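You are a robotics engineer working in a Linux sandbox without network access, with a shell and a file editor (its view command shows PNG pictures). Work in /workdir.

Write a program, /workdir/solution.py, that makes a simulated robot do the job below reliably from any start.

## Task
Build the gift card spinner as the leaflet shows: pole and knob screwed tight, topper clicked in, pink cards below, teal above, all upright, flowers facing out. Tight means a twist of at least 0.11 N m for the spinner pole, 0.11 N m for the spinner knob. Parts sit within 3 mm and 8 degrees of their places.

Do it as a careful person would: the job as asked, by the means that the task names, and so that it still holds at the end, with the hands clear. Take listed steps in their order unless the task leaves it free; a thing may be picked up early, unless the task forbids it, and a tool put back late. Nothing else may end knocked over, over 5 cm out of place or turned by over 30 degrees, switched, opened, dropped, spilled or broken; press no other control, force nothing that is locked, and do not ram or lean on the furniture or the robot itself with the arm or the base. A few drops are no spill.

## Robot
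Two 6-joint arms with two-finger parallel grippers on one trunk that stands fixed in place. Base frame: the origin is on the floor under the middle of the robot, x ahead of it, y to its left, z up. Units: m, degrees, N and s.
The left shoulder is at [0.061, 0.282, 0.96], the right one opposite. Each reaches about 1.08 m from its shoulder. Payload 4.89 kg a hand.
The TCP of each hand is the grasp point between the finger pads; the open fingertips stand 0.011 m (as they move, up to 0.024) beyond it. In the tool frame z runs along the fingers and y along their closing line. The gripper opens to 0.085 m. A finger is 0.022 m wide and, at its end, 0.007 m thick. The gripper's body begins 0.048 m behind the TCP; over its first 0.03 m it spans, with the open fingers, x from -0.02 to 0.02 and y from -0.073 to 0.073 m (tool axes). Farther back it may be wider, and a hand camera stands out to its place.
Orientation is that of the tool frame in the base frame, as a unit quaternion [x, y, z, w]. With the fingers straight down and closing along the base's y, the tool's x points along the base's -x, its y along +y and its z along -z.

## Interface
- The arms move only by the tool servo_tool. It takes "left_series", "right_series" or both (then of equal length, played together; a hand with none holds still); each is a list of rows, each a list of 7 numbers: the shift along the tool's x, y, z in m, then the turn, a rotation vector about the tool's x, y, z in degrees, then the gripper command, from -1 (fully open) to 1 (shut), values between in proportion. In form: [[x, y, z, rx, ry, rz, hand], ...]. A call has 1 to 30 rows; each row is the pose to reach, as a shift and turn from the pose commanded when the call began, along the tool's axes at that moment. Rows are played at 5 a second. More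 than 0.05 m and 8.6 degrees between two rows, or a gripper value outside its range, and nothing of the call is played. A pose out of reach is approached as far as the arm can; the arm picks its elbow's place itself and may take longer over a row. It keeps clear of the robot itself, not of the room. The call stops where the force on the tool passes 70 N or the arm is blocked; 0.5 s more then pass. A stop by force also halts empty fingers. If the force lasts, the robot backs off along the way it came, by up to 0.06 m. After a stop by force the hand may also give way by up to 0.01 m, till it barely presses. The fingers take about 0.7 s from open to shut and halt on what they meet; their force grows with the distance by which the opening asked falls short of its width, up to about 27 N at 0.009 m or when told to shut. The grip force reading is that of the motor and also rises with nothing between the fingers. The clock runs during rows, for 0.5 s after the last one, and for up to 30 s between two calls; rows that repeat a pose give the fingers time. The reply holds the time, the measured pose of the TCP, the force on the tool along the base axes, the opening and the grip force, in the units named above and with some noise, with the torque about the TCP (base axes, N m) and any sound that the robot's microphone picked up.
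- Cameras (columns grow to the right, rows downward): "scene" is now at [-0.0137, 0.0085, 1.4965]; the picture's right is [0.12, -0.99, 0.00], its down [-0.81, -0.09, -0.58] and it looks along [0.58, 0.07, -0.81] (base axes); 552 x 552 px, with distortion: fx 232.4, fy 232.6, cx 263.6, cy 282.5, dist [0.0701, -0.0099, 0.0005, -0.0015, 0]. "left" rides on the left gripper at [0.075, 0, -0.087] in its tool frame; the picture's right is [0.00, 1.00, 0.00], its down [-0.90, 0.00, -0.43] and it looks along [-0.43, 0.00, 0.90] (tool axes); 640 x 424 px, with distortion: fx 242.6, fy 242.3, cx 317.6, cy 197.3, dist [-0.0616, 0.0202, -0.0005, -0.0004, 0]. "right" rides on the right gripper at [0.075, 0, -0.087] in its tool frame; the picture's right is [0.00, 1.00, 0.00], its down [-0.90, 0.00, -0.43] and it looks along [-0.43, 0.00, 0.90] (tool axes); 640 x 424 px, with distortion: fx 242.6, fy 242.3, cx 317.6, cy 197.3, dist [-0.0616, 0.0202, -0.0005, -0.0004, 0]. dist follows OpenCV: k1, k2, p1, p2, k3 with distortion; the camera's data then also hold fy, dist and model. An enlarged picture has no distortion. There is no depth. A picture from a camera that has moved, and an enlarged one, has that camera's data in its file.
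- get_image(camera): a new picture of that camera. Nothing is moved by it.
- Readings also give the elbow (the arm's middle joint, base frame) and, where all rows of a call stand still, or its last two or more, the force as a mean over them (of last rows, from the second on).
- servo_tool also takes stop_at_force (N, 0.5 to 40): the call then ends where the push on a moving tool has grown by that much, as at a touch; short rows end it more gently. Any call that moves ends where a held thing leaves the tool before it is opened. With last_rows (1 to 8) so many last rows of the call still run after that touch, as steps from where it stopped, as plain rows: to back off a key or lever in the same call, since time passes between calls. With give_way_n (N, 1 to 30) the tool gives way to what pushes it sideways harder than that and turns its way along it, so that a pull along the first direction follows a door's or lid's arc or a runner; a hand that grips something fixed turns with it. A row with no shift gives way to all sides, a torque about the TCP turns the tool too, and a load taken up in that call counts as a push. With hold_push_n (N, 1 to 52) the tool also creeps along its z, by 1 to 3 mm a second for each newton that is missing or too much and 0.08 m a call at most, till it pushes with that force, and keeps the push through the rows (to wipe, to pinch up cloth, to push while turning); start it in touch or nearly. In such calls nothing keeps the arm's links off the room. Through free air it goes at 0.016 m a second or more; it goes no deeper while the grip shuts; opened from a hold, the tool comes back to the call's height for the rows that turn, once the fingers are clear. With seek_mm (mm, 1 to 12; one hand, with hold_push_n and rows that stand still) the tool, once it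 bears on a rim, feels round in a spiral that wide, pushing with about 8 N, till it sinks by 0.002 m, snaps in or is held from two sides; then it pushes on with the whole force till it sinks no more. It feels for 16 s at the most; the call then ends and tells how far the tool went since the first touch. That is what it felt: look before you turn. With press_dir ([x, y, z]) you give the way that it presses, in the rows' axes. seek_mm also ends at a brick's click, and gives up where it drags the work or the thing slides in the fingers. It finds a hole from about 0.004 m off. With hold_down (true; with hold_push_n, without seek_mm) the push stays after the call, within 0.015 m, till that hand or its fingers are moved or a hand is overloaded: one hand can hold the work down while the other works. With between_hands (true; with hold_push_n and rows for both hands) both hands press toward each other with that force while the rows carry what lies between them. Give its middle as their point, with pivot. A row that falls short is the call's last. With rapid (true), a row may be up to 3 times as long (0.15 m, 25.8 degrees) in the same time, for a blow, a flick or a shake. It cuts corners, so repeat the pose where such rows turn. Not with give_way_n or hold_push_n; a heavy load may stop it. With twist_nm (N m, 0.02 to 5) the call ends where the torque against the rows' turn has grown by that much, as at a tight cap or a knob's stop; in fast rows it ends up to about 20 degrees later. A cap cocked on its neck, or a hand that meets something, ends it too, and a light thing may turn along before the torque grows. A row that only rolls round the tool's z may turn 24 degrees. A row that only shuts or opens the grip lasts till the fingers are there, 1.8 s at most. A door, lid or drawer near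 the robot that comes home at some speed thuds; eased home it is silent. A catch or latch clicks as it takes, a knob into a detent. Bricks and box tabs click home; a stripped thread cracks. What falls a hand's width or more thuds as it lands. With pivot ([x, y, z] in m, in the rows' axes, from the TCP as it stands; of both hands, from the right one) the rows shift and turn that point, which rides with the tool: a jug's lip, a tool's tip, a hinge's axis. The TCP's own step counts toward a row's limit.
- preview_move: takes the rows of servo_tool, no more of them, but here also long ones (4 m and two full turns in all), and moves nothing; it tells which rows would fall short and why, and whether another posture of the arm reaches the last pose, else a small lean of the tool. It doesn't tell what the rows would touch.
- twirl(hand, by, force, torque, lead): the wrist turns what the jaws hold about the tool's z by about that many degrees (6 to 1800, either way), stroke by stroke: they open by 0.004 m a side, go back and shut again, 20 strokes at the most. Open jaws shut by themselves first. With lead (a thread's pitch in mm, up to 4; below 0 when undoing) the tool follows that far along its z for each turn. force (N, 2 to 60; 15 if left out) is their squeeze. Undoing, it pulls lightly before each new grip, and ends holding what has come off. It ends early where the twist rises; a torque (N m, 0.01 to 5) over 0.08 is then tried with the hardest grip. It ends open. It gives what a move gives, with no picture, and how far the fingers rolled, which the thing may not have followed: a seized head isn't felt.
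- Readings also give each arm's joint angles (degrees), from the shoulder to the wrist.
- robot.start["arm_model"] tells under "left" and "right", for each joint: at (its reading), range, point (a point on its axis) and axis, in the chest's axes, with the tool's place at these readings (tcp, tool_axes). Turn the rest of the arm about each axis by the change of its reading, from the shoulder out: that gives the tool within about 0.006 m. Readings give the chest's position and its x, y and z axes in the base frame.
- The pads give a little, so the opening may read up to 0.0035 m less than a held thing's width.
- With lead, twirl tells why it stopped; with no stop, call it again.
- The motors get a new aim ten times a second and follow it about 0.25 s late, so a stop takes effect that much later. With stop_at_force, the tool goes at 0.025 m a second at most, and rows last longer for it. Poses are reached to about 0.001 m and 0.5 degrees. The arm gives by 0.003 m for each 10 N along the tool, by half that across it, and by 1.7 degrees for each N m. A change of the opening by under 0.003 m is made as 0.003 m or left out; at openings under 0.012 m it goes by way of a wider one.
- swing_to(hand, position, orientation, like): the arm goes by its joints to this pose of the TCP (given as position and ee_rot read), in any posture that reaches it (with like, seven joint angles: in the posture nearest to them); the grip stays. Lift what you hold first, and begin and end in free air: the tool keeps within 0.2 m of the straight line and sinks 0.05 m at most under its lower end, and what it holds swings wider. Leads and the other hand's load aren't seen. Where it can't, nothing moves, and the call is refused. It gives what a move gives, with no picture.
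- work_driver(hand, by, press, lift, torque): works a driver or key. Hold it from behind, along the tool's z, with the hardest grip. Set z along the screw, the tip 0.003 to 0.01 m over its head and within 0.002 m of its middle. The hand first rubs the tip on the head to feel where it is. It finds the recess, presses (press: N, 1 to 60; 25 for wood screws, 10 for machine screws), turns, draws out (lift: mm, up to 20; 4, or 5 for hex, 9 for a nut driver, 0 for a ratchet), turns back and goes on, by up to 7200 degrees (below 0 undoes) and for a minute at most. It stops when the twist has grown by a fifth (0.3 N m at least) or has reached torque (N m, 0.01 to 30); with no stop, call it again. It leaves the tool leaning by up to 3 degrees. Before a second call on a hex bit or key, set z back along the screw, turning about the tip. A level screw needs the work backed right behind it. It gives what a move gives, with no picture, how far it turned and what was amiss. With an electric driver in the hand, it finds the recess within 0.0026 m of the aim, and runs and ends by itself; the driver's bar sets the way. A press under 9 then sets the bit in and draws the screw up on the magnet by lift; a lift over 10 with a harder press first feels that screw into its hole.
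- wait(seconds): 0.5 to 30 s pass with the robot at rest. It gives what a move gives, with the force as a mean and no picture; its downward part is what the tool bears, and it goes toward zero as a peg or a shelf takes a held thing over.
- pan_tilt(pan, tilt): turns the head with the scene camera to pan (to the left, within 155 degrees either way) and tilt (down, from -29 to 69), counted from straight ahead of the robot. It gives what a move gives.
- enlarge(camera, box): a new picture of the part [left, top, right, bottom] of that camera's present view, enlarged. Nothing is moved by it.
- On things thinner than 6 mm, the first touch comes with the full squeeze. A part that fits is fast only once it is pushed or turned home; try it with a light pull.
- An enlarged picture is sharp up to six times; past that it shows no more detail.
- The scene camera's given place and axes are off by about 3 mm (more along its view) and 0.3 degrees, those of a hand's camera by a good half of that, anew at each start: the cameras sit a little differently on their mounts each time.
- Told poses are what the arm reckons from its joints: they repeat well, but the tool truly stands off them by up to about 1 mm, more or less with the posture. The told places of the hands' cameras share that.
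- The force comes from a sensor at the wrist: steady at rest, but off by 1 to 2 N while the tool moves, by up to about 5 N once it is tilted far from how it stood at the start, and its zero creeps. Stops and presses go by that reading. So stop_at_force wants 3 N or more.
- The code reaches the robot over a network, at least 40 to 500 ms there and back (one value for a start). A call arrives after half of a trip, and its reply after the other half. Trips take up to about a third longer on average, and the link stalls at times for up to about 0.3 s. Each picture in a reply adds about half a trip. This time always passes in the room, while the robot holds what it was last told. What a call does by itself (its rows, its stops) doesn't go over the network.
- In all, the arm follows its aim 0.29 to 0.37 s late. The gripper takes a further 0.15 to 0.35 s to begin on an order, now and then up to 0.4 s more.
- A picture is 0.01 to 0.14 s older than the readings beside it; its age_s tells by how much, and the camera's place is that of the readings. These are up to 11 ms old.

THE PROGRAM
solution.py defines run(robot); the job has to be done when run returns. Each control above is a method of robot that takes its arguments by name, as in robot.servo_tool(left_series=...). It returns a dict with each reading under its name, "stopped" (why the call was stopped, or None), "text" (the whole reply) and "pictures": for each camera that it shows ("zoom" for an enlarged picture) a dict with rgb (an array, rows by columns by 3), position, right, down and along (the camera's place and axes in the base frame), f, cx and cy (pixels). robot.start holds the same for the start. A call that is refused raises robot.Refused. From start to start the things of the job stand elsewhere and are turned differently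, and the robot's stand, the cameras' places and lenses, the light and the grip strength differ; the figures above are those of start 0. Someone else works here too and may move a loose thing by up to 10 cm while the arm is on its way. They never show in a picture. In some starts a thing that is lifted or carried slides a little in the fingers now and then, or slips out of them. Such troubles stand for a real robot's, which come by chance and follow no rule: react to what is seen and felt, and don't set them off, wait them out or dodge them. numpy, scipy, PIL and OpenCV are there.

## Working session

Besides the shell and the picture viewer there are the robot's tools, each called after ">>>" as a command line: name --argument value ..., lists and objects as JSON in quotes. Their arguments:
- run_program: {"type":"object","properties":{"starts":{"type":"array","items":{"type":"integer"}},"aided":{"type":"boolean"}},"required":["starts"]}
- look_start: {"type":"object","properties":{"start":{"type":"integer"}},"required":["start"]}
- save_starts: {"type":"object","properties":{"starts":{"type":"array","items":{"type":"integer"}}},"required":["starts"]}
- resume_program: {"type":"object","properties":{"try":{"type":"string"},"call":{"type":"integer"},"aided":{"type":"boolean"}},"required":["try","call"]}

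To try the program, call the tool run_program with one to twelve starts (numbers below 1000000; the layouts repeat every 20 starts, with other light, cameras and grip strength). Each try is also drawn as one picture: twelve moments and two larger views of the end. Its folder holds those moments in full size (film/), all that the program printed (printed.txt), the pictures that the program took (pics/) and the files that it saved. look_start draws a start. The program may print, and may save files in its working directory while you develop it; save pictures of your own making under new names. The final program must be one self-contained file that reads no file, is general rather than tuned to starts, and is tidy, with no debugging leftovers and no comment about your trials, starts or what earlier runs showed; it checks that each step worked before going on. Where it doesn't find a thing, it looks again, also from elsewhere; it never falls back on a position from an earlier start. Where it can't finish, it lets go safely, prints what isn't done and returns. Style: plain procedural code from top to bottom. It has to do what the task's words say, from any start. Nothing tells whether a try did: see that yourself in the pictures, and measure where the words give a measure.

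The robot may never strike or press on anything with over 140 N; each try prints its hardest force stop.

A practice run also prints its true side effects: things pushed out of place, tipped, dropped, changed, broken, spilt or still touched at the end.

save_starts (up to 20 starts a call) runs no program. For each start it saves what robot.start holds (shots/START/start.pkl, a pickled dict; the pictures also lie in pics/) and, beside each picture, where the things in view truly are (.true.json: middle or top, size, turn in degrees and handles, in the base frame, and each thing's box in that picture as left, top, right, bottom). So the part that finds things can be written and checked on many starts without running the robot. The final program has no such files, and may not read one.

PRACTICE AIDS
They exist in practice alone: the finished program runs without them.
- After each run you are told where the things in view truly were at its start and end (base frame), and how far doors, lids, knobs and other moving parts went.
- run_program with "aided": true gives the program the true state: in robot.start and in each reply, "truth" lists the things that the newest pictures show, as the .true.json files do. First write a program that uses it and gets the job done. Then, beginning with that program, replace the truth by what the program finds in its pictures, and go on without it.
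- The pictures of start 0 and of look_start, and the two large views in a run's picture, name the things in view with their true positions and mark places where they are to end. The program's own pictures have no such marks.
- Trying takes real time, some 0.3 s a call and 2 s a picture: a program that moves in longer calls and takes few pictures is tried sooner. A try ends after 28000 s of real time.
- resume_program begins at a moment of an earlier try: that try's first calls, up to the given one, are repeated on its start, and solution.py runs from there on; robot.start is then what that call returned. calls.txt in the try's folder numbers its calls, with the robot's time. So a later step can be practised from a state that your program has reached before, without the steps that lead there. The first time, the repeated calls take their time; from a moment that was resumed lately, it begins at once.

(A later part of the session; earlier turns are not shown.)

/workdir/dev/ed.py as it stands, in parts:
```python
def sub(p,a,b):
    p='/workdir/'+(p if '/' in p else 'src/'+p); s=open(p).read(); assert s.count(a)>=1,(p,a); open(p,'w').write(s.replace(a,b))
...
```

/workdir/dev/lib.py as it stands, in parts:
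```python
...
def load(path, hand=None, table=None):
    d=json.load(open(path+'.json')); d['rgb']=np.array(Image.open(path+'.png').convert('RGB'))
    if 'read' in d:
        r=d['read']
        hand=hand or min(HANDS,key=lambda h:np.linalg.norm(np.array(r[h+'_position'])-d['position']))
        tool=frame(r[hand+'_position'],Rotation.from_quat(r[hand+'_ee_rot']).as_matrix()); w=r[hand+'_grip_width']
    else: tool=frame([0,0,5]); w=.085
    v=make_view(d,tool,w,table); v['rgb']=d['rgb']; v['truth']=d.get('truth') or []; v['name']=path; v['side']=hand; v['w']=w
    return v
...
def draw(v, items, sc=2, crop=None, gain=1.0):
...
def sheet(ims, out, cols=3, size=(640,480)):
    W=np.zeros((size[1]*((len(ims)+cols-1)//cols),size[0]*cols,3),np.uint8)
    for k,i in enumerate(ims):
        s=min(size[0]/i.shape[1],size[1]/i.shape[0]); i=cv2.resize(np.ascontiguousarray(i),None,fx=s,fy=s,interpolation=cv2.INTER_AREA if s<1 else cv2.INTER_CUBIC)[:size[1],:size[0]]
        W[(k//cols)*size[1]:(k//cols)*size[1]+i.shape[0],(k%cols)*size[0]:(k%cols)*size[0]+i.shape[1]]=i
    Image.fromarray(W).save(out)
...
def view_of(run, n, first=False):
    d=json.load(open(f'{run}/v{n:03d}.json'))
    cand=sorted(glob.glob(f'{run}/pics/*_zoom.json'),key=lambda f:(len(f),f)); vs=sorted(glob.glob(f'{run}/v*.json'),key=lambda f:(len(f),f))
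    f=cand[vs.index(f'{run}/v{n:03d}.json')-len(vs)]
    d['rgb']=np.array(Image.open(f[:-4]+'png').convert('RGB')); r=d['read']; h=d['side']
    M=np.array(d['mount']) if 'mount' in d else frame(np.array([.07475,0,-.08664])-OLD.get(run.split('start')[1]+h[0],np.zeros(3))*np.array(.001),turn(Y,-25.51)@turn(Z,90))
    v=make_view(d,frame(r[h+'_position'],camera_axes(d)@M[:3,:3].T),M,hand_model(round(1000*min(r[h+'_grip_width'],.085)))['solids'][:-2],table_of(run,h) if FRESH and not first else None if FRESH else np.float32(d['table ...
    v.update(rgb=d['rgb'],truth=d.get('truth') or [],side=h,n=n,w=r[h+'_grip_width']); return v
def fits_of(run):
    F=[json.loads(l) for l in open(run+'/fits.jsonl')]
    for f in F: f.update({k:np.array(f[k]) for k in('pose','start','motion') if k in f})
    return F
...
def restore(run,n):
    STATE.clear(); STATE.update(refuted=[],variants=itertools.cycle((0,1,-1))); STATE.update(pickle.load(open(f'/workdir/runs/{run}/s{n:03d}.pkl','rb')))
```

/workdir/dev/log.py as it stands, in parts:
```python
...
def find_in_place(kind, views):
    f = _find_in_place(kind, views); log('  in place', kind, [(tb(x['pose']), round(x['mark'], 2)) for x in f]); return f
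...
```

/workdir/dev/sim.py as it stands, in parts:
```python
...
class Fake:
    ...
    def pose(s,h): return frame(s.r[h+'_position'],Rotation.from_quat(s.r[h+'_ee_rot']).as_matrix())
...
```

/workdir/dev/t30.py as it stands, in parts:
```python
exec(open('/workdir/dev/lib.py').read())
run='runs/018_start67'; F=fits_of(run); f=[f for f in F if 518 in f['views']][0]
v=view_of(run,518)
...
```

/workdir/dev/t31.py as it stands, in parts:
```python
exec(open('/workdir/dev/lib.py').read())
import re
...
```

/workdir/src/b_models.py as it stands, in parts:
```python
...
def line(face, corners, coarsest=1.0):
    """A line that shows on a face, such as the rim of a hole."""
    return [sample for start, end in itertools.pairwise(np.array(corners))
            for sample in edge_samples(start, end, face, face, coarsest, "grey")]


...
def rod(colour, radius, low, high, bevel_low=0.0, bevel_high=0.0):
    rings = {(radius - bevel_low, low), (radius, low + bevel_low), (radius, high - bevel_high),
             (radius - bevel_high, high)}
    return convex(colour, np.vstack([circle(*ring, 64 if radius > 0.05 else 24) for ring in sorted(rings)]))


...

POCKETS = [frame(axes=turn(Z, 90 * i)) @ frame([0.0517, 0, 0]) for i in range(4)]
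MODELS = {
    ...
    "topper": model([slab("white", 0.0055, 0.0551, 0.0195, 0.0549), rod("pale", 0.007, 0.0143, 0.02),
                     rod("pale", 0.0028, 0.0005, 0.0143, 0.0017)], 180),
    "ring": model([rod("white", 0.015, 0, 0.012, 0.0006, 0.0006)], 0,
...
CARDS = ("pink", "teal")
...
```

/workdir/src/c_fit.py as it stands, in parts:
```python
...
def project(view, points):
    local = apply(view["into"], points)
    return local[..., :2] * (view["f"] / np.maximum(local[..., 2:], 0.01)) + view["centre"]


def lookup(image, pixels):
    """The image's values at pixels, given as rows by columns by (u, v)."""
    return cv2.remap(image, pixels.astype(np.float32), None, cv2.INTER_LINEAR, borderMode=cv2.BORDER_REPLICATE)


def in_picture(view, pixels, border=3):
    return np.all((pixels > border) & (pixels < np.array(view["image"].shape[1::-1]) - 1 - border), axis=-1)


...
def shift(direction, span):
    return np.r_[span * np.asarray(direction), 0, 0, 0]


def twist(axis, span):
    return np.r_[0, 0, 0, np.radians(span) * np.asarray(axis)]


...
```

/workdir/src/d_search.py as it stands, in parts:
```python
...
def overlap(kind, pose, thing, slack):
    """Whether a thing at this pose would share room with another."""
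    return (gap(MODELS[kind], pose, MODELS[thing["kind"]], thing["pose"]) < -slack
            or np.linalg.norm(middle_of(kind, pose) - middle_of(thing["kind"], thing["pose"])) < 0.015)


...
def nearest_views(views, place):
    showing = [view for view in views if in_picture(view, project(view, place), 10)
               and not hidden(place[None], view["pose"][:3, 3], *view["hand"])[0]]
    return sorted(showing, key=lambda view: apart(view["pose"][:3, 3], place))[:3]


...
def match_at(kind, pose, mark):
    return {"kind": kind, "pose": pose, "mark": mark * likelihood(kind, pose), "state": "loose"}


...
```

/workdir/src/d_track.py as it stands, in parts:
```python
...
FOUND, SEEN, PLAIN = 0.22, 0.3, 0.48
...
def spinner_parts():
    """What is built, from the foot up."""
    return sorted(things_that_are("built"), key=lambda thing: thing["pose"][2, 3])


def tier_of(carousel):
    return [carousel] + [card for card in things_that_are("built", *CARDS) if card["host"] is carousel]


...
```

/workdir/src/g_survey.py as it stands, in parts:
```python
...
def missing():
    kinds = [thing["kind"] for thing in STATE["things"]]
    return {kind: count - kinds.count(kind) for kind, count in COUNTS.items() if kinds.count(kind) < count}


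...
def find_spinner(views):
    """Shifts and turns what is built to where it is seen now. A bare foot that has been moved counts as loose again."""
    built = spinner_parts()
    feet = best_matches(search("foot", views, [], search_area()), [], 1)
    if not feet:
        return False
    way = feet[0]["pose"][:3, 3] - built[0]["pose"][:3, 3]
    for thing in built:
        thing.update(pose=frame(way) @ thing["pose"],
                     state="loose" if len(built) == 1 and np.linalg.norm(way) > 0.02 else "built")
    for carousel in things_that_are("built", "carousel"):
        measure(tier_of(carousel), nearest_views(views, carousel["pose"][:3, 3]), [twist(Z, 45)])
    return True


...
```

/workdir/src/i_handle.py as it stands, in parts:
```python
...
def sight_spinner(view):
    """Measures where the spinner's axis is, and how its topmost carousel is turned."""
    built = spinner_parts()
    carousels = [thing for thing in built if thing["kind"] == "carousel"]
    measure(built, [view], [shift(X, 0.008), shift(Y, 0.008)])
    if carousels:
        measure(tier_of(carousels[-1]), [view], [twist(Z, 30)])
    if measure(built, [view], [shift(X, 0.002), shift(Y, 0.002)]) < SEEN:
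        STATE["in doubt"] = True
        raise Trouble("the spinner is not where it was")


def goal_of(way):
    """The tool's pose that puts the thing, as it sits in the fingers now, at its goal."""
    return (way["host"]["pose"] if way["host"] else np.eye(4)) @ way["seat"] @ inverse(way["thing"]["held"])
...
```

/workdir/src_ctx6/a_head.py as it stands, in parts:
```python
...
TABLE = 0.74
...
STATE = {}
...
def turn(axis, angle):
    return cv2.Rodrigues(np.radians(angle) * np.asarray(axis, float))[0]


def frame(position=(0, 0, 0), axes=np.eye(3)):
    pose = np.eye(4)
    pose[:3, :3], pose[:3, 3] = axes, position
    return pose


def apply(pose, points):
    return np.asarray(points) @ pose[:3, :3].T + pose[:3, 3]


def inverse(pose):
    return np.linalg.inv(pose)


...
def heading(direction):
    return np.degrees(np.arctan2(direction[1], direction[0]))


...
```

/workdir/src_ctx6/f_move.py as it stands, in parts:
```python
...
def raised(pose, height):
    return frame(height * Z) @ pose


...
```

View /workdir/m.png

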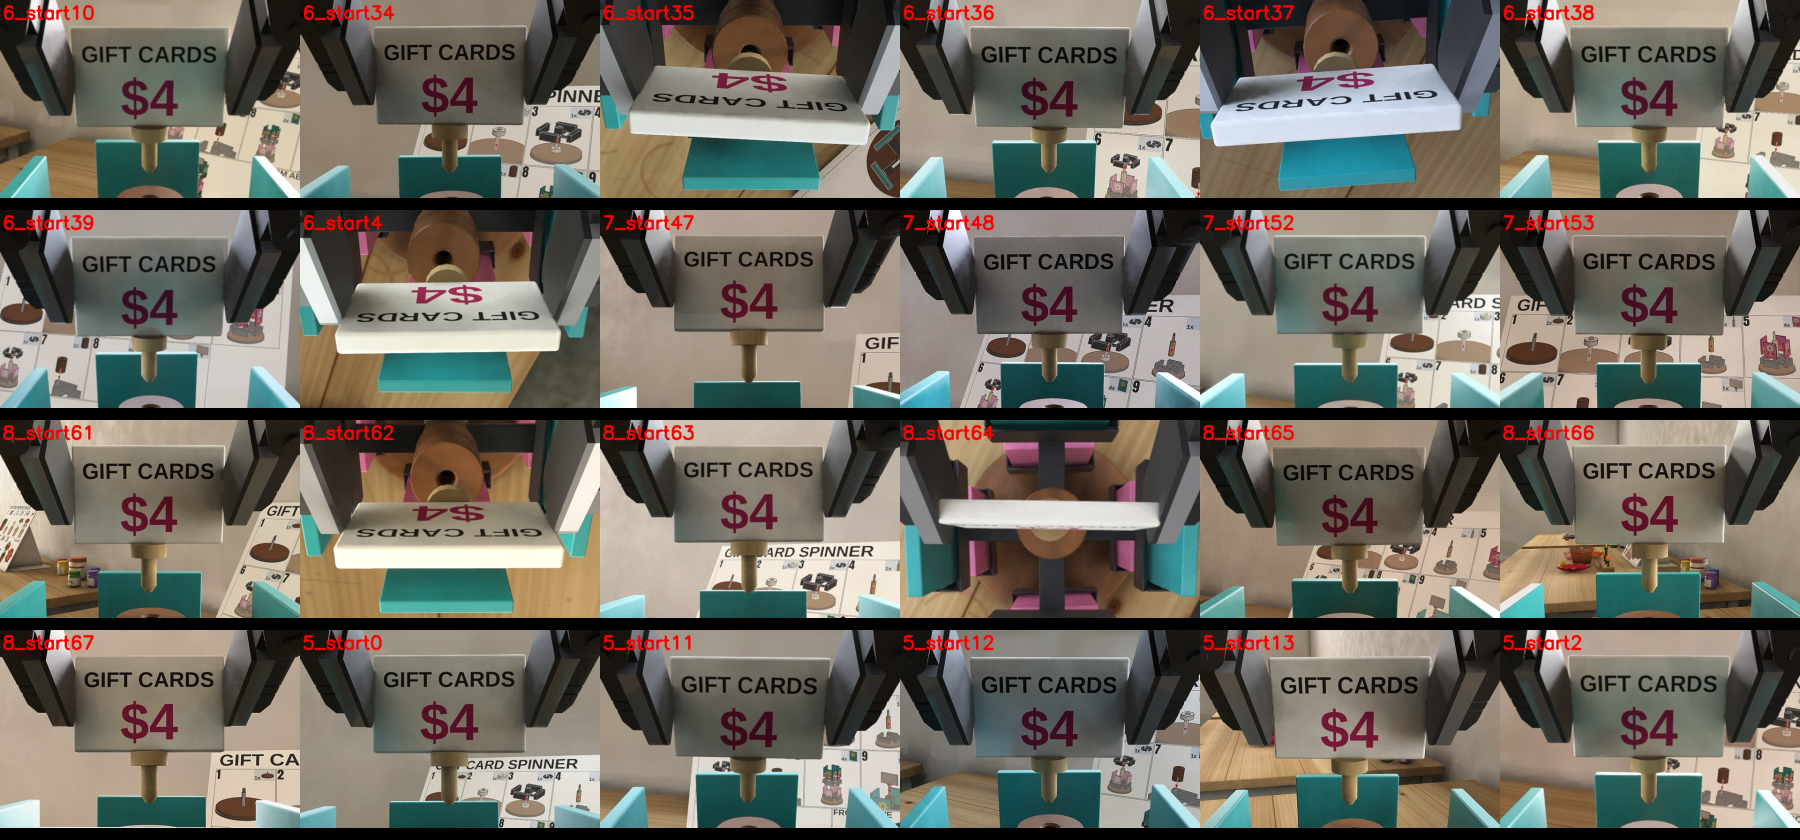

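```bash
cd /workdir; export OMP_NUM_THREADS=1 OPENBLAS_NUM_THREADS=1; cat > dev/t32.py <<'E'
exec(open('/workdir/dev/lib.py').read())
import re
acc=[]
for r in ['016_start10','016_start34','016_start36','016_start38','017_start47','017_start48','017_start53','018_start63','018_start66','018_start67']:
    r='runs/'+r; F=fits_of(r)
    f=[f for f in F if f['before'][f['first']]['kind']=='topper' and f['before'][f['first']]['state']=='held'][-1]
    v=view_of(r,f['views'][0]); pose=np.array(f['motion'])@np.array(f['before'][f['first']]['pose'])
    side=np.sign(apply(inverse(pose),v['pose'][:3,3])[0])
    if side<0: pose=pose@frame(axes=turn(Z,180))
    px=24; ys=np.arange(-30*px,30*px)/px/1000; zs=np.arange(57*px,17*px,-1)/px/1000
    P=np.stack(np.broadcast_arrays(0.00275,ys[None],zs[:,None]),-1)
    im=lookup(v['rgb'].astype(np.float32),project(v,apply(pose,P))); acc.append(im/np.median(im)*170)
ref=acc[0].mean(2)
for a in acc: print(np.round(np.array(cv2.phaseCorrelate(np.float32(ref[100:-100,100:-100]),np.float32(a.mean(2)[100:-100,100:-100]))[0])/px,2))
im=np.clip(np.mean(acc,0),0,255).astype(np.uint8)
for y in range(-30,31):
    u=int((y+30)*px); cv2.line(im,(u,0),(u,im.shape[0] if y%5==0 else 10),(255,0,0),1)
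    if y%5==0: cv2.putText(im,str(y),(u+2,28),0,.6,(0,120,0),2)
for z in range(17,58):
    u=int((57-z)*px); cv2.line(im,(0,u),(im.shape[1] if z%5==0 else 10,u),(255,0,0),1)
    if z%5==0: cv2.putText(im,str(z),(12,u-2),0,.6,(0,120,0),2)
Image.fromarray(im).save('m.png')
E
python3 dev/t32.py
```

```text
[ 0. -0.]
[-0.   -0.02]
[-0.03 -0.01]
[-0.01 -0.  ]
[-0.   -0.01]
[ 0.01 -0.02]
[-0.   -0.02]
[ 0.01 -0.01]
[0.   0.01]
[ 0.   -0.02]
```

View /workdir/m.png

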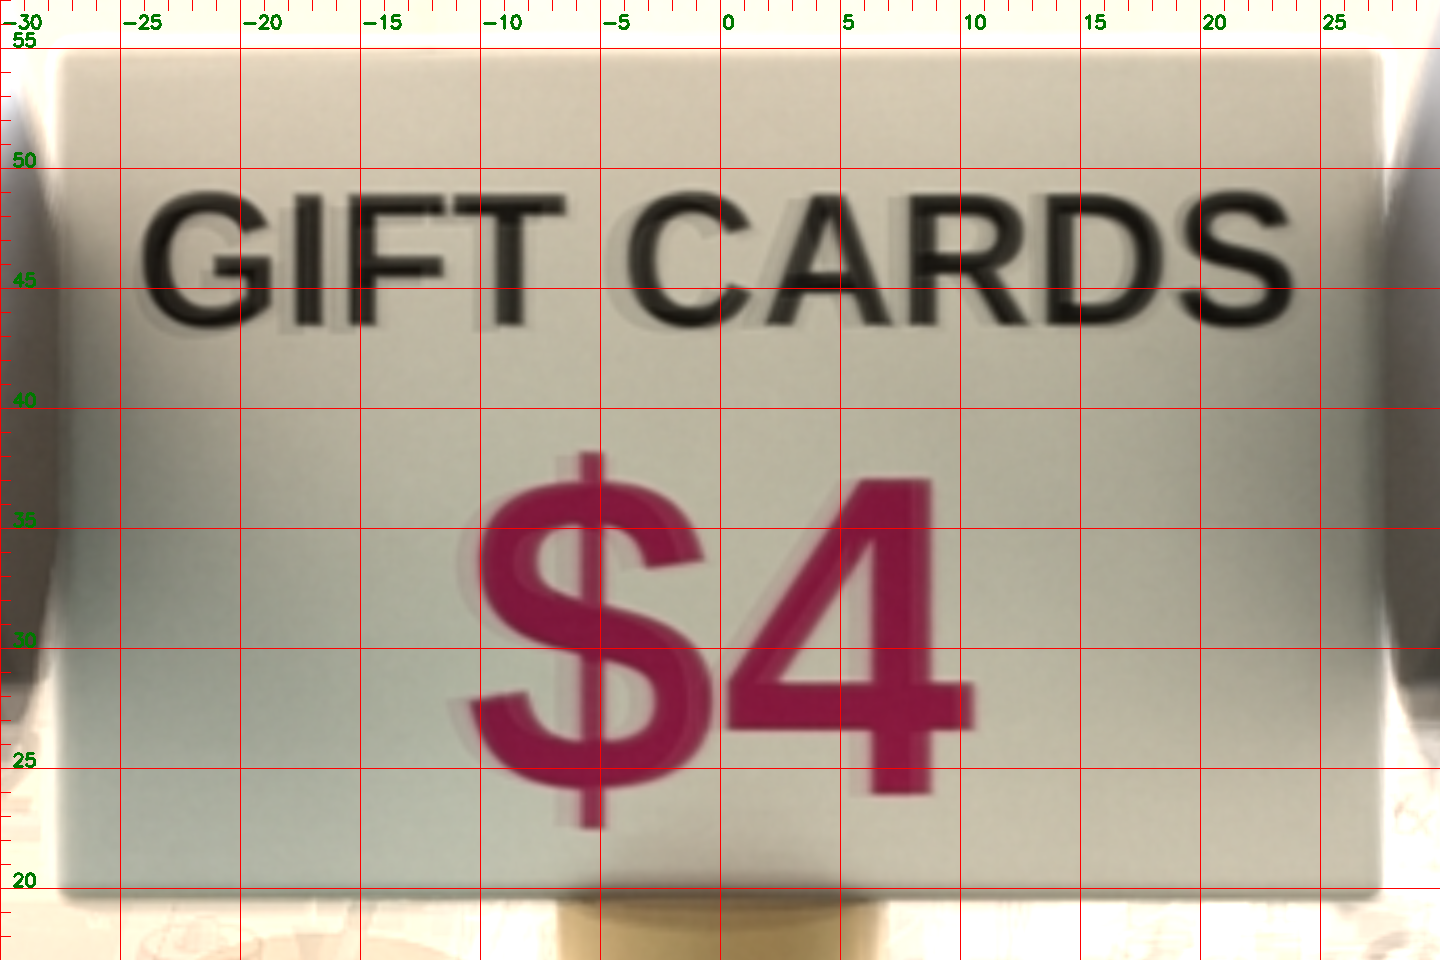

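```bash
cd /workdir; export OMP_NUM_THREADS=1 OPENBLAS_NUM_THREADS=1; cat > dev/t33.py <<'E'
exec(open('/workdir/dev/lib.py').read())
r='runs/018_start67'; pose=frame([.685,-.022,.9413],turn(Z,27)); ims=[]
for f in sorted(glob.glob(r+'/v5[2-9]?.json')):
    n=int(f[-8:-5]); d=json.load(open(f)); c=apply(inverse(pose),d['position'])
    v=view_of(r,n); p=project(v,apply(pose,[[0,0,.035]]))
    if in_picture(v,p,20).all():
        print(n,c.round(3),p); 
        if len(ims)<12: ims.append(np.ascontiguousarray(draw(v,[('topper',pose)],3,60,1.1))); cv2.putText(ims[-1],f'{n} {c[0]:.2f}',(5,30),0,.9,(255,0,0),2)
sheet(ims,'m.png',4,(360,300))
E
python3 dev/t33.py
```

```text
535 [0.064 0.22  0.226] [[ 36.7637 350.4096]]
539 [-0.216  0.001  0.226] [[565.157  350.5724]]
548 [-0.119 -0.141  0.226] [[538.0946 324.2101]]
562 [-0.072  0.109  0.225] [[301.7114 346.5631]]
571 [0.133 0.072 0.225] [[126.2086 306.0253]]
575 [-0.109  0.033  0.224] [[270.0668 320.8376]]
584 [ 0.041 -0.112  0.226] [[495.6708 236.8331]]
587 [ 0.121 -0.006  0.184] [[106.3701 215.1648]]
598 [-0.096  0.163  0.225] [[166.1005 380.6969]]
```

View /workdir/m.png

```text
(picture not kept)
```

```bash
cd /workdir; cat src/d_search.py
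```

```text
# ---------------------------------------------------------------- searching pictures for things

CELL = 0.003
SIGN_MIDDLE = 0.038 * Z
GRID = np.stack(np.meshgrid(np.arange(0.36, 1.25, CELL), np.arange(-0.75, 0.75, CELL), indexing="ij"), -1)


def colour_chart(views, colour, height):
    """For each cell of the grid, at a height over the table: how much its views show the colour, and how many do."""
    points = np.dstack([GRID, np.full(GRID.shape[:2], TABLE + height)])
    total, count = np.zeros((2, *GRID.shape[:2]), np.float32)
    for view in views:
        pixels = project(view, points)
        seen = on_show(view, pixels)
        total += seen * lookup(view["colours"][colour], pixels)
        count += seen
    return total / np.maximum(count, 1), count


def pillar_chart(views):
    """For each cell of the grid: how much the views show upright edges on both sides of a pole that stands there."""
    total, count = np.zeros((2, *GRID.shape[:2]), np.float32)
    for view in views:
        light = cv2.GaussianBlur(view["image"].mean(2), (0, 0), 1.2)
        slope = np.dstack(np.gradient(light)[::-1]) / (light[..., None] + 0.2)
        rays = np.dstack(np.indices(light.shape)[::-1]) - project(view, view["pose"][:3, 3] - Z)
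        rays /= np.linalg.norm(rays, axis=2, keepdims=True) + 1e-9
        across, along = np.abs(rays[..., 0] * slope[..., 1] - rays[..., 1] * slope[..., 0]), np.sum(rays * slope, 2)
        edges = cv2.dilate(np.float32(across / (across + 3 * np.abs(along) + 0.015)), np.ones((3, 3)))
        sideways = (GRID - view["pose"][:2, 3]) @ turn(Z, 90)[:2, :2]
        sideways /= np.linalg.norm(sideways, axis=2, keepdims=True) + 1e-9
        sides, seen = np.zeros((2, *GRID.shape[:2])), True
        for side, height in itertools.product((0, 1), np.linspace(0.012, 0.076, 5)):
            points = np.dstack([GRID + (side - 0.5) * 0.025 * sideways, np.full(GRID.shape[:2], TABLE + height)])
            pixels = project(view, points)
            seen &= on_show(view, pixels)
            sides[side] += lookup(edges, pixels) / 5
        total += seen * np.sqrt(sides[0] * sides[1]) * lookup(view["colours"]["pale"], project(
            view, np.dstack([GRID, np.full(GRID.shape[:2], TABLE + 0.05)])))
        count += seen
    return total / (count + 0.5)


def resting(kind, stance, place, yaw):
    """The pose of a thing that rests on the table with its middle over the place."""
    axes = turn(Z, yaw) @ turn(Y, stance[0])
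    return frame([*(place[:2] - (axes @ MODELS[kind]["middle"])[:2]), TABLE + stance[1]], axes)


def middle_of(kind, pose):
    return apply(pose, MODELS[kind]["middle"])


def template(kind, stance, yaw):
    """The thing's section less the band round it, each with the weight 1."""
    cells = int(MODELS[kind]["radius"] / CELL) + 6
    ticks = CELL * np.arange(-cells, cells + 1)
    points = np.array([(x, y, TABLE + stance[4]) for x in ticks for y in ticks])
    points = apply(inverse(resting(kind, stance, np.zeros(2), yaw)), points)
    inside = np.any([(points @ piece["planes"][:, :3].T + piece["planes"][:, 3]).max(1) < 0.0005
                     for piece in MODELS[kind]["pieces"] if piece["colour"] == stance[3]], axis=0)
    steps = ndimage.distance_transform_edt(~inside.reshape(len(ticks), -1))
    band = (steps > 2) & (steps <= 5)
    return np.float32((steps == 0) / inside.sum() - band / band.sum())


def candidates(kind, stance, views, allowed, most):
    """The poses at which the pictures' colours are most like the thing's section."""
    yaws = np.arange(0, stance[2] or 1, 10)
    if stance[3] == "pale":
        scores = pillar_chart(views)[None]
    else:
        chart, count = colour_chart(views, *stance[3:])
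        scores = np.array([cv2.filter2D(chart, -1, template(kind, stance, yaw)) for yaw in yaws]) * (count > 0)
    best = scores.max(0) * allowed
    peaks = np.argwhere((best == ndimage.maximum_filter(best, 9)) & (best > 0.12))
    peaks = sorted(map(tuple, peaks), key=lambda cell: -best[cell])[:most]
    return [resting(kind, stance, GRID[cell], yaws[scores[:, cell[0], cell[1]].argmax()]) for cell in peaks]


def spins(kind, pose):
    """Whether the thing, in this pose, looks the same however it is turned about the vertical."""
    return MODELS[kind]["period"] == 0 and abs(pose[2, 2]) > 0.9


def level_freedoms(kind, pose, reach, swing):
    return [shift(X, reach), shift(Y, reach)] + ([] if spins(kind, pose) else [twist(Z, swing)])


def occluders(things, slots, place):
    """The solids of those things and holders' slots that stand near enough to hide the place."""
    bodies = [(MODELS[thing["kind"]], thing["pose"]) for thing in things] + [(SLOT, slot) for slot in slots]
    return [(shape["solids"], pose) for shape, pose in bodies if apart(pose[:3, 3], place) < 0.16]


def overlap(kind, pose, thing, slack):
    """Whether a thing at this pose would share room with another."""
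    return (gap(MODELS[kind], pose, MODELS[thing["kind"]], thing["pose"]) < -slack
            or np.linalg.norm(middle_of(kind, pose) - middle_of(thing["kind"], thing["pose"])) < 0.015)


def solidity(kind, pose, views):
    """1 less the share of a card's place in which the pictures show bare table."""
    corners, shares = MODELS[kind]["pieces"][0]["corners"], [0.0]
    points = np.array([(a + b) / 2 for a, b in itertools.combinations(corners, 2)])
    points = apply(pose, 0.8 * points + 0.2 * points.mean(0))
    points = points[points[:, 2] > min(TABLE + 0.04, points[:, 2].mean())]
    for view in views:
        pixels = project(view, points)
        shares.append(np.mean(lookup(view["colours"]["pale"], pixels[None])[0] * in_picture(view, pixels)))
    return 1 - max(shares)


def nearest_views(views, place):
    showing = [view for view in views if in_picture(view, project(view, place), 10)
               and not hidden(place[None], view["pose"][:3, 3], *view["hand"])[0]]
    return sorted(showing, key=lambda view: apart(view["pose"][:3, 3], place))[:3]


def likelihood(kind, pose):
    """A match counts less at the very edge of the arms' reach, and each time that a close look has refuted it."""
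    place = middle_of(kind, pose)
    beyond = min(apart(place, arm_base(hand)) for hand in HANDS) - 0.97
    refuted = sum(kind == other and np.linalg.norm(place - middle_of(kind, there)) < 0.02
                  and abs(pose[:3, 2] @ there[:3, 2]) > 0.97 for other, there in STATE["refuted"])
    return (1 - 4 * max(beyond, 0)) * 0.65 ** refuted


def other_end(kind):
    """The turn that swaps a thing's ends."""
    return frame(2 * MODELS[kind]["middle"][2] * Z, turn(X, 180))


def likenesses(kind, pose):
    """The pose, and for the topper that in which its sign lies the same and its peg points the other way."""
    return [pose] + [moved(pose, apply(pose, SIGN_MIDDLE), twist(Z, 180))] * (kind == "topper")


def search(kind, views, known, allowed):
    """The matches of a kind of thing that rests on the table, other than the things known."""
    matches = []
    for stance in STANCES[kind]:
        for pose in candidates(kind, stance, views, allowed, 2 * COUNTS[kind] + 4):
            if (any(overlap(kind, pose, thing, 0.006) for thing in known)
                    or any(gap(MODELS[kind], pose, *board) < -0.003 for board in STATE["boards"])):
                continue
            middle = middle_of(kind, pose)
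            near = nearest_views(views, middle)
            for start in likenesses(kind, pose):
                others = occluders(known, [start] * (kind in CARDS and stance is STANCES[kind][0]), middle)
                pose, mark = fit(MODELS[kind], start, near, level_freedoms(kind, start, 0.008, 12), others, rivals=2)
                mark *= solidity(kind, pose, near) if kind in CARDS else 1
                mark *= (1 if stance is STANCES[kind][0] else 0.9) * (1 if len(near) > 1 else 0.8)
                matches.append(match_at(kind, pose, mark))
    return matches


def match_at(kind, pose, mark):
    return {"kind": kind, "pose": pose, "mark": mark * likelihood(kind, pose), "state": "loose"}


def best_matches(matches, known, count):
    """The best matches that are good enough and share no room with each other or with the things known."""
    found = []
    for match in sorted(matches, key=lambda match: -match["mark"]):
        if match["mark"] > FOUND and not any(overlap(match["kind"], match["pose"], thing, 0.004)
                                             for thing in known + found):
            found.append(match)
    return found[:count]


def stray_chart(kind, views, points):
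    """How much the views show a thing's colour at the points, where no known thing hides them or has that colour."""
    colour, bodies = STANCES[kind][-1][3], obstacles()[len(STATE["boards"]):]
    alike = [colour] + {"grey": ["white", "black"], "white": ["grey"]}.get(colour, [])
    pieces = [(apply(pose, piece["corners"]), piece["colour"]) for shape, pose in bodies for piece in shape["pieces"]]
    total, count = np.zeros((2, *points.shape[:2]), np.float32)
    for view in views:
        eye, depths = view["pose"][:3, 3], np.full(view["image"].shape[:2], 9, np.float32)
        far = [np.linalg.norm(corners - eye, axis=1).max() for corners, _ in pieces]
        for i in np.argsort(far)[::-1]:
            rim = cv2.convexHull(np.int32(project(view, pieces[i][0])))
            cv2.fillConvexPoly(depths, rim, 0 if pieces[i][1] in alike else far[i])
        pixels, depths = project(view, points), cv2.erode(depths, np.ones((7, 7)))
        seen = on_show(view, pixels) & (np.linalg.norm(points - eye, axis=2) < lookup(depths, pixels))
        total += seen * lookup(view["colours"][colour], pixels)
        count += seen
    return total / (count + 1)


def stray_place(kind, views):
    """The place on or over the table that shows most of a thing's colour, other than the known things."""
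    cells = table_cells(-0.04)[0]
    for board in STATE["boards"]:
        cells = cells[distances(*board, np.c_[cells, np.full(len(cells), TABLE)]) > 0.03]
    points = np.array([np.c_[cells, np.full(len(cells), TABLE + height)] for height in np.arange(0.004, 0.24, 0.008)])
    chart, points = stray_chart(kind, views, points).ravel(), points.reshape(-1, 3)
    points, chart = points[chart >= 0.5 * chart.max()], chart[chart >= 0.5 * chart.max()]
    best = np.argsort(-chart)[:500]
    return points[best[np.argmax([chart[near] @ chart[near] ** 3
                                  for near in cKDTree(points).query_ball_point(points[best], 0.015)])]]


def stray_poses(kind, views, place):
    """Poses at any angle round a place at which the thing's colour fills its shape and not the band round it.
    They are the best of many random poses, bettered by ever smaller random steps."""
    shape, rng, ticks = MODELS[kind], np.random.default_rng(0), CELL * np.arange(-40, 41)
    chart = stray_chart(kind, views, place + np.stack(np.meshgrid(ticks, ticks, ticks, indexing="ij"), -1)
                        .reshape(len(ticks), -1, 3)).reshape(3 * [len(ticks)])
    cloud = rng.uniform(shape["points"].min(0) - 0.012, shape["points"].max(0) + 0.012, (20000, 3))
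    part = model([piece for piece in shape["pieces"] if piece["colour"] == STANCES[kind][-1][3]])
    outside = distances(part, np.eye(4), cloud)
    inside, band = cloud[outside < 0][:150], cloud[(outside > 0.004) & (outside < 0.012)][:250]

    def worth(axes, middles):
        points = np.einsum("...ij,kj->i...k", axes, np.vstack([inside, band]) - part["middle"])
        values = ndimage.map_coordinates(chart, (points + np.moveaxis(middles, -1, 0)[..., None]) / CELL + 40, order=1)
        return values[..., :len(inside)].mean(-1) - 0.7 * values[..., len(inside):].mean(-1)

    axes = Rotation.random(4000, rng).as_matrix()
    middles = np.einsum("nij,nj->ni", axes, part["middle"] - rng.choice(inside, 4000))
    best = np.argsort(-worth(axes, middles))[:40]
    axes, middles = axes[best], middles[best]
    for size in np.geomspace(1, 0.1, 30):
        steps = size * rng.normal(size=(20, 40, 6)) * np.linspace(0, 1, 20)[:, None, None]
        axes = Rotation.from_rotvec(0.4 * steps[..., 3:].reshape(-1, 3)).as_matrix().reshape(20, 40, 3, 3) @ axes
        middles = middles + 0.012 * steps[..., :3]
        best = worth(axes, middles).argmax(0), np.arange(40)
        axes, middles = axes[best], middles[best]
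    return [frame(place + middles[i] - axes[i] @ part["middle"], axes[i]) for i in np.argsort(-worth(axes, middles))[:8]]


def search_strays(kind, views, place):
    """The matches of a thing near a place where it may lean on others or lie on them."""
    shape, others, matches = MODELS[kind], occluders(STATE["things"], STATE["slots"], place), []
    for pose in stray_poses(kind, views, place):
        freedoms = [shift(axis, 0.005) for axis in (X, Y, Z)] + [twist(axis, 8) for axis in pose[:3, :3].T]
        pose, mark = fit(shape, pose, views, freedoms[:6 if shape["period"] else 5], others, rounds=4, rivals=2)
        if pose[2, 2] < 0 and kind in ("ring", "knob", *CARDS):
            pose = pose @ other_end(kind)
        if not shape["period"]:
            pose = frame(pose[:3, 3], turn(Z, heading(pose[:3, 2])) @ turn(Y, np.degrees(np.arccos(pose[2, 2]))))
        if height_over_table(shape, pose) > -0.003:
            matches.append(match_at(kind, pose, 0.85 * mark))
    return matches


def find_boards(views):
    """Large light things at the back, such as the leaflet on its easel, as solids that lean away from the robot."""
    light = colour_chart(views, "grey", 0)[0] - colour_chart(views, "black", 0)[0]
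    patches, count = ndimage.label(ndimage.binary_opening((light > 0.4) & (GRID[..., 0] > 0.7), iterations=3))
    boards = []
    for i in range(count):
        points = GRID[patches == i + 1]
        if len(points) * CELL ** 2 > 0.005:
            rim = cv2.approxPolyDP(cv2.convexHull(np.float32(points)), 0.005, True)[:, 0]
            corners = [(x + lean, y, z) for x, y in rim for lean, z in ((0, TABLE), (0.05, TABLE + 0.28))]
            boards.append((model([convex("white", corners)], probe_step=0.02), np.eye(4)))
    return boards
```

```bash
cd /workdir; export OMP_NUM_THREADS=1 OPENBLAS_NUM_THREADS=1; ls runs/018_start67/s5*.pkl; cat > dev/t34.py <<'E'
exec(open('/workdir/dev/lib.py').read())
run='018_start67'; restore(run,int(sys.argv[1]))
print(missing(), [t['kind'] for t in spinner_parts()])
for lo,hi in ((520,550),(558,586),(594,622)):
    views=[view_of('runs/'+run,int(f[-8:-5])) for f in sorted(glob.glob(f'runs/{run}/v???.json')) if lo<=int(f[-8:-5])<=hi]
    find_spinner(views); print(spinner_parts()[0]['pose'][:3,3])
    for m in find_in_place('topper',views): print(m['pose'][:3,3],heading(m['pose'][:3,0]),m['mark'],[t['kind'] for t in STATE['things'] if overlap('topper',m['pose'],t,.004)])
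E
python3 dev/t34.py $(ls runs/018_start67/s5[12]?.pkl | tail -1 | sed 's/.*s\([0-9]*\).pkl/\1/')
```

```text
runs/018_start67/s522.pkl
{'topper': 1} ['foot', 'ring', 'carousel', 'pink', 'pink', 'pink', 'pink', 'pole', 'carousel', 'teal', 'teal', 'teal', 'teal', 'knob']
[ 0.6846 -0.0242  0.74  ]
[ 0.6846 -0.0242  0.9425] 25.94395817213216 0.2580734394561962 ['knob']
[ 0.6855 -0.0226  0.74  ]
[ 0.6855 -0.0226  0.9422] 26.256140810492308 0.3141265946171006 ['knob']
[ 0.6855 -0.0233  0.74  ]
[ 0.6855 -0.0233  0.9417] 27.05443198254823 0.3126637326770837 ['knob']
```

```bash
cd /workdir; export OMP_NUM_THREADS=1 OPENBLAS_NUM_THREADS=1; cp -r src src_ctx7a; cat > dev/t35.py <<'E'
# flat views of the spinner and views of the topper: marks and places with the present code
exec(open('/workdir/dev/lib.py').read())
out=[]
for run in sorted(glob.glob('runs/01[6-8]_start*')):
    seen=set(); row=[]
    for f in fits_of(run):
        b=f['before'][f['first']]; n=f['views'][0]
        if n in seen or len(f['views'])>1: continue
        seen.add(n)
        if b['state']!='built' or len(f['which'])<14: continue
        v=view_of(run,n)
        if v['pose'][2,2]<-.5: continue
        STATE.update(things=[dict(x,pose=np.array(x['pose'])) for x in f['before']],slots=[np.array(s) for s in f['slots']])
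        C=[x for x in STATE['things'] if x['state']=='built' and x['kind']=='carousel']
        for x in STATE['things']:
            if x['state']=='built' and x['kind'] in CARDS: x['host']=min(C,key=lambda c:abs(c['pose'][2,3]-x['pose'][2,3]))
        marks=[]; _m=measure
        def measure(*a,**k): r=_m(*a,**k); marks.append((round(r,2),round(1000*(a[0][0]['pose'][2,3]-.74),1))); return r
        try: sight_spinner(v)
        except Trouble: pass
        measure=_m
        tr=[x for x in v['truth'] if x['name']=='spinner knob'][0]['centre']; e=1000*(spinner_parts()[0]['pose'][:2,3]-tr[:2]); a=v['pose'][:2,2]/np.linalg.norm(v['pose'][:2,2])
        row.append(f"{e@a:.1f} m{marks[-1][0]} z{marks[-1][1]}"); out.append(e@a)
    if row: print(run[5:],' | '.join(row))
print(np.std(out),np.abs(out).max())
E
python3 dev/t35.py > /tmp/old.txt &
cat > /tmp/e1.py <<'E'
exec(open('/workdir/dev/ed.py').read())
sub('src/d_track.py','''    """Measures where the spinner's axis is, and how its topmost carousel is turned."""
    built = spinner_parts()
    carousels = [thing for thing in built if thing["kind"] == "carousel"]
''','XX') if 0 else None
sub('src/i_handle.py','''    """Measures where the spinner's axis is, and how its topmost carousel is turned."""
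    built = spinner_parts()
    carousels = [thing for thing in built if thing["kind"] == "carousel"]
    measure(built, [view], [shift(X, 0.008), shift(Y, 0.008)])
    if carousels:
        measure(tier_of(carousels[-1]), [view], [twist(Z, 30)])
    if measure(built, [view], [shift(X, 0.002), shift(Y, 0.002)]) < SEEN:
        STATE["in doubt"] = True
''','''    """Measures where the spinner's axis is, and how its topmost carousel is turned.
    In a flat view its height is left free, or a slight error in the camera's would pass for a large one in range."""
    built, height = spinner_parts(), [shift(Z, 0.002)] * int(view["pose"][2, 2] > -0.5)
    carousels = [thing for thing in built if thing["kind"] == "carousel"]
    measure(built, [view], [shift(X, 0.008), shift(Y, 0.008)] + height)
    if carousels:
        measure(tier_of(carousels[-1]), [view], [twist(Z, 30)])
    mark = measure(built, [view], [shift(X, 0.002), shift(Y, 0.002)] + height)
    for thing in built[::-1]:
        thing["pose"] = raised(thing["pose"], TABLE - built[0]["pose"][2, 3])
    if mark < SEEN:
        STATE["in doubt"] = True
''')
sub('src/b_models.py','''POCKETS = [''','''def price():
    """The lines of the "$4" on the topper's two faces."""
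    strokes = [[(5.9, 37), (8.8, 37), (8.8, 23.9), (6.3, 23.9), (6.3, 34.5), (2.4, 28.5), (10.5, 28.5), (10.5, 26.6),
                (0.3, 26.6), (0.3, 28.5), (5.9, 37)],
               [(-0.7, 33.6), (-1.7, 35.9), (-5.4, 37), (-8.9, 36), (-10, 33.4), (-9, 30.9), (-6, 29.7)],
               [(-4.8, 31.6), (-1.4, 30.3), (-0.3, 27.8), (-1.4, 25.3), (-5.4, 24.2), (-9.2, 25.3), (-10.4, 27.8)]]
    return [line(side * X, [(0.00275 * side, y * side / 1000, z / 1000) for y, z in stroke], 0.0007)
            for stroke in strokes for side in (1, -1)]


POCKETS = [''')
sub('src/b_models.py','''rod("pale", 0.0028, 0.0005, 0.0143, 0.0017)], 180),''','''rod("pale", 0.0028, 0.0005, 0.0143, 0.0017)], 180, price()),''')
sub('src/d_search.py','''    """The best matches that are good enough and share no room with each other or with the things known."""
    found = []
    for match in sorted(matches, key=lambda match: -match["mark"]):
        if match["mark"] > FOUND and not any(overlap(match["kind"], match["pose"], thing, 0.004)
                                             for thing in known + found):
            found.append(match)
''','''    """The best matches that are good enough and share no room with each other or with the things known.
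    One that is on its seat may do so with the spinner, whose models have no holes."""
    found = []
    for match in sorted(matches, key=lambda match: -match["mark"]):
        others = [thing for thing in known + found if thing["state"] != "built" or not match.get("on seat")]
        if match["mark"] > FOUND and not any(overlap(match["kind"], match["pose"], thing, 0.004) for thing in others):
            found.append(match)
''')
sub('src/g_survey.py','''        matches.append(match_at(kind, pose, mark))
    return matches


def find(''','''        matches.append(match_at(kind, pose, mark) | {"on seat": True})
    return matches


def find(''')
sub('src/g_survey.py','''[twist(Z, 45)])
    return True''','''[twist(Z, 45)])
    measure(built, nearest_views(views, built[-1]["pose"][:3, 3]), [shift(X, 0.004), shift(Y, 0.004)])
    return True''')
E
sleep 3; python3 /tmp/e1.py; python3 dev/t35.py > /tmp/new.txt; wait; paste -d'\n' /tmp/old.txt /tmp/new.txt; python3 dev/t34.py 522
```

```text
016_start10 1.1 m0.5 z0.0 | 1.0 m0.52 z0.0
016_start10 0.6 m0.51 z0.5 | 0.4 m0.54 z0.6
016_start34 0.8 m0.5 z0.0 | 0.5 m0.53 z0.0
016_start34 0.5 m0.51 z0.2 | 0.3 m0.54 z0.6
016_start36 1.7 m0.46 z0.0 | 1.7 m0.49 z0.0
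016_start36 1.4 m0.47 z0.2 | 1.5 m0.5 z0.3
016_start38 0.1 m0.54 z0.0 | 0.2 m0.53 z0.0
016_start38 -0.5 m0.54 z0.8 | -0.3 m0.54 z0.6
016_start39 -0.5 m0.46 z0.0 | -0.3 m0.52 z0.0
016_start39 -0.5 m0.46 z-0.0 | -0.5 m0.52 z0.4
017_start47 -0.3 m0.51 z0.0 | -0.5 m0.44 z0.0
017_start47 -0.2 m0.49 z-0.2 | -0.4 m0.58 z1.3
017_start48 0.5 m0.57 z0.0 | 0.8 m0.57 z0.0
017_start48 0.4 m0.57 z0.4 | 0.5 m0.58 z0.7
017_start52 -0.0 m0.51 z0.0 | 0.4 m0.53 z0.0
017_start52 -0.0 m0.51 z0.0 | 0.3 m0.54 z0.1
017_start53 0.5 m0.52 z0.0 | 1.1 m0.49 z0.0
017_start53 -0.3 m0.55 z0.8 | -0.5 m0.56 z1.1
018_start61 0.8 m0.53 z0.0 | 0.8 m0.52 z0.0
018_start61 -0.3 m0.54 z0.5 | -0.6 m0.57 z1.0
018_start63 0.4 m0.47 z0.0 | 0.5 m0.56 z0.0
018_start63 0.3 m0.47 z0.2 | 0.2 m0.56 z0.4
018_start65 0.3 m0.51 z0.0 | 0.4 m0.54 z0.0
018_start65 0.4 m0.5 z-0.5 | 0.5 m0.55 z-0.5
018_start66 0.3 m0.56 z0.0 | 1.7 m0.58 z0.0
018_start66 0.3 m0.6 z0.7 | 0.8 m0.63 z0.9
018_start67 0.7 m0.46 z0.0 | -2.8 m0.38 z0.0
018_start67 0.6 m0.48 z0.1 | 0.7 m0.49 z1.4
0.8399461301111419 2.758453477909843
0.548366033245429 1.5071198316605348
{'topper': 1} ['foot', 'ring', 'carousel', 'pink', 'pink', 'pink', 'pink', 'pole', 'carousel', 'teal', 'teal', 'teal', 'teal', 'knob']
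[ 0.6858 -0.0217  0.74  ]
[ 0.6858 -0.0217  0.9408] 26.829259014572095 0.3865527647315066 ['knob']
[ 0.6861 -0.0216  0.74  ]
[ 0.6861 -0.0216  0.9406] 26.704813826384648 0.3174369988748969 ['knob']
[ 0.6856 -0.0215  0.74  ]
[ 0.6856 -0.0215  0.9409] 27.074575017953368 0.38994690003639165 ['knob']
```

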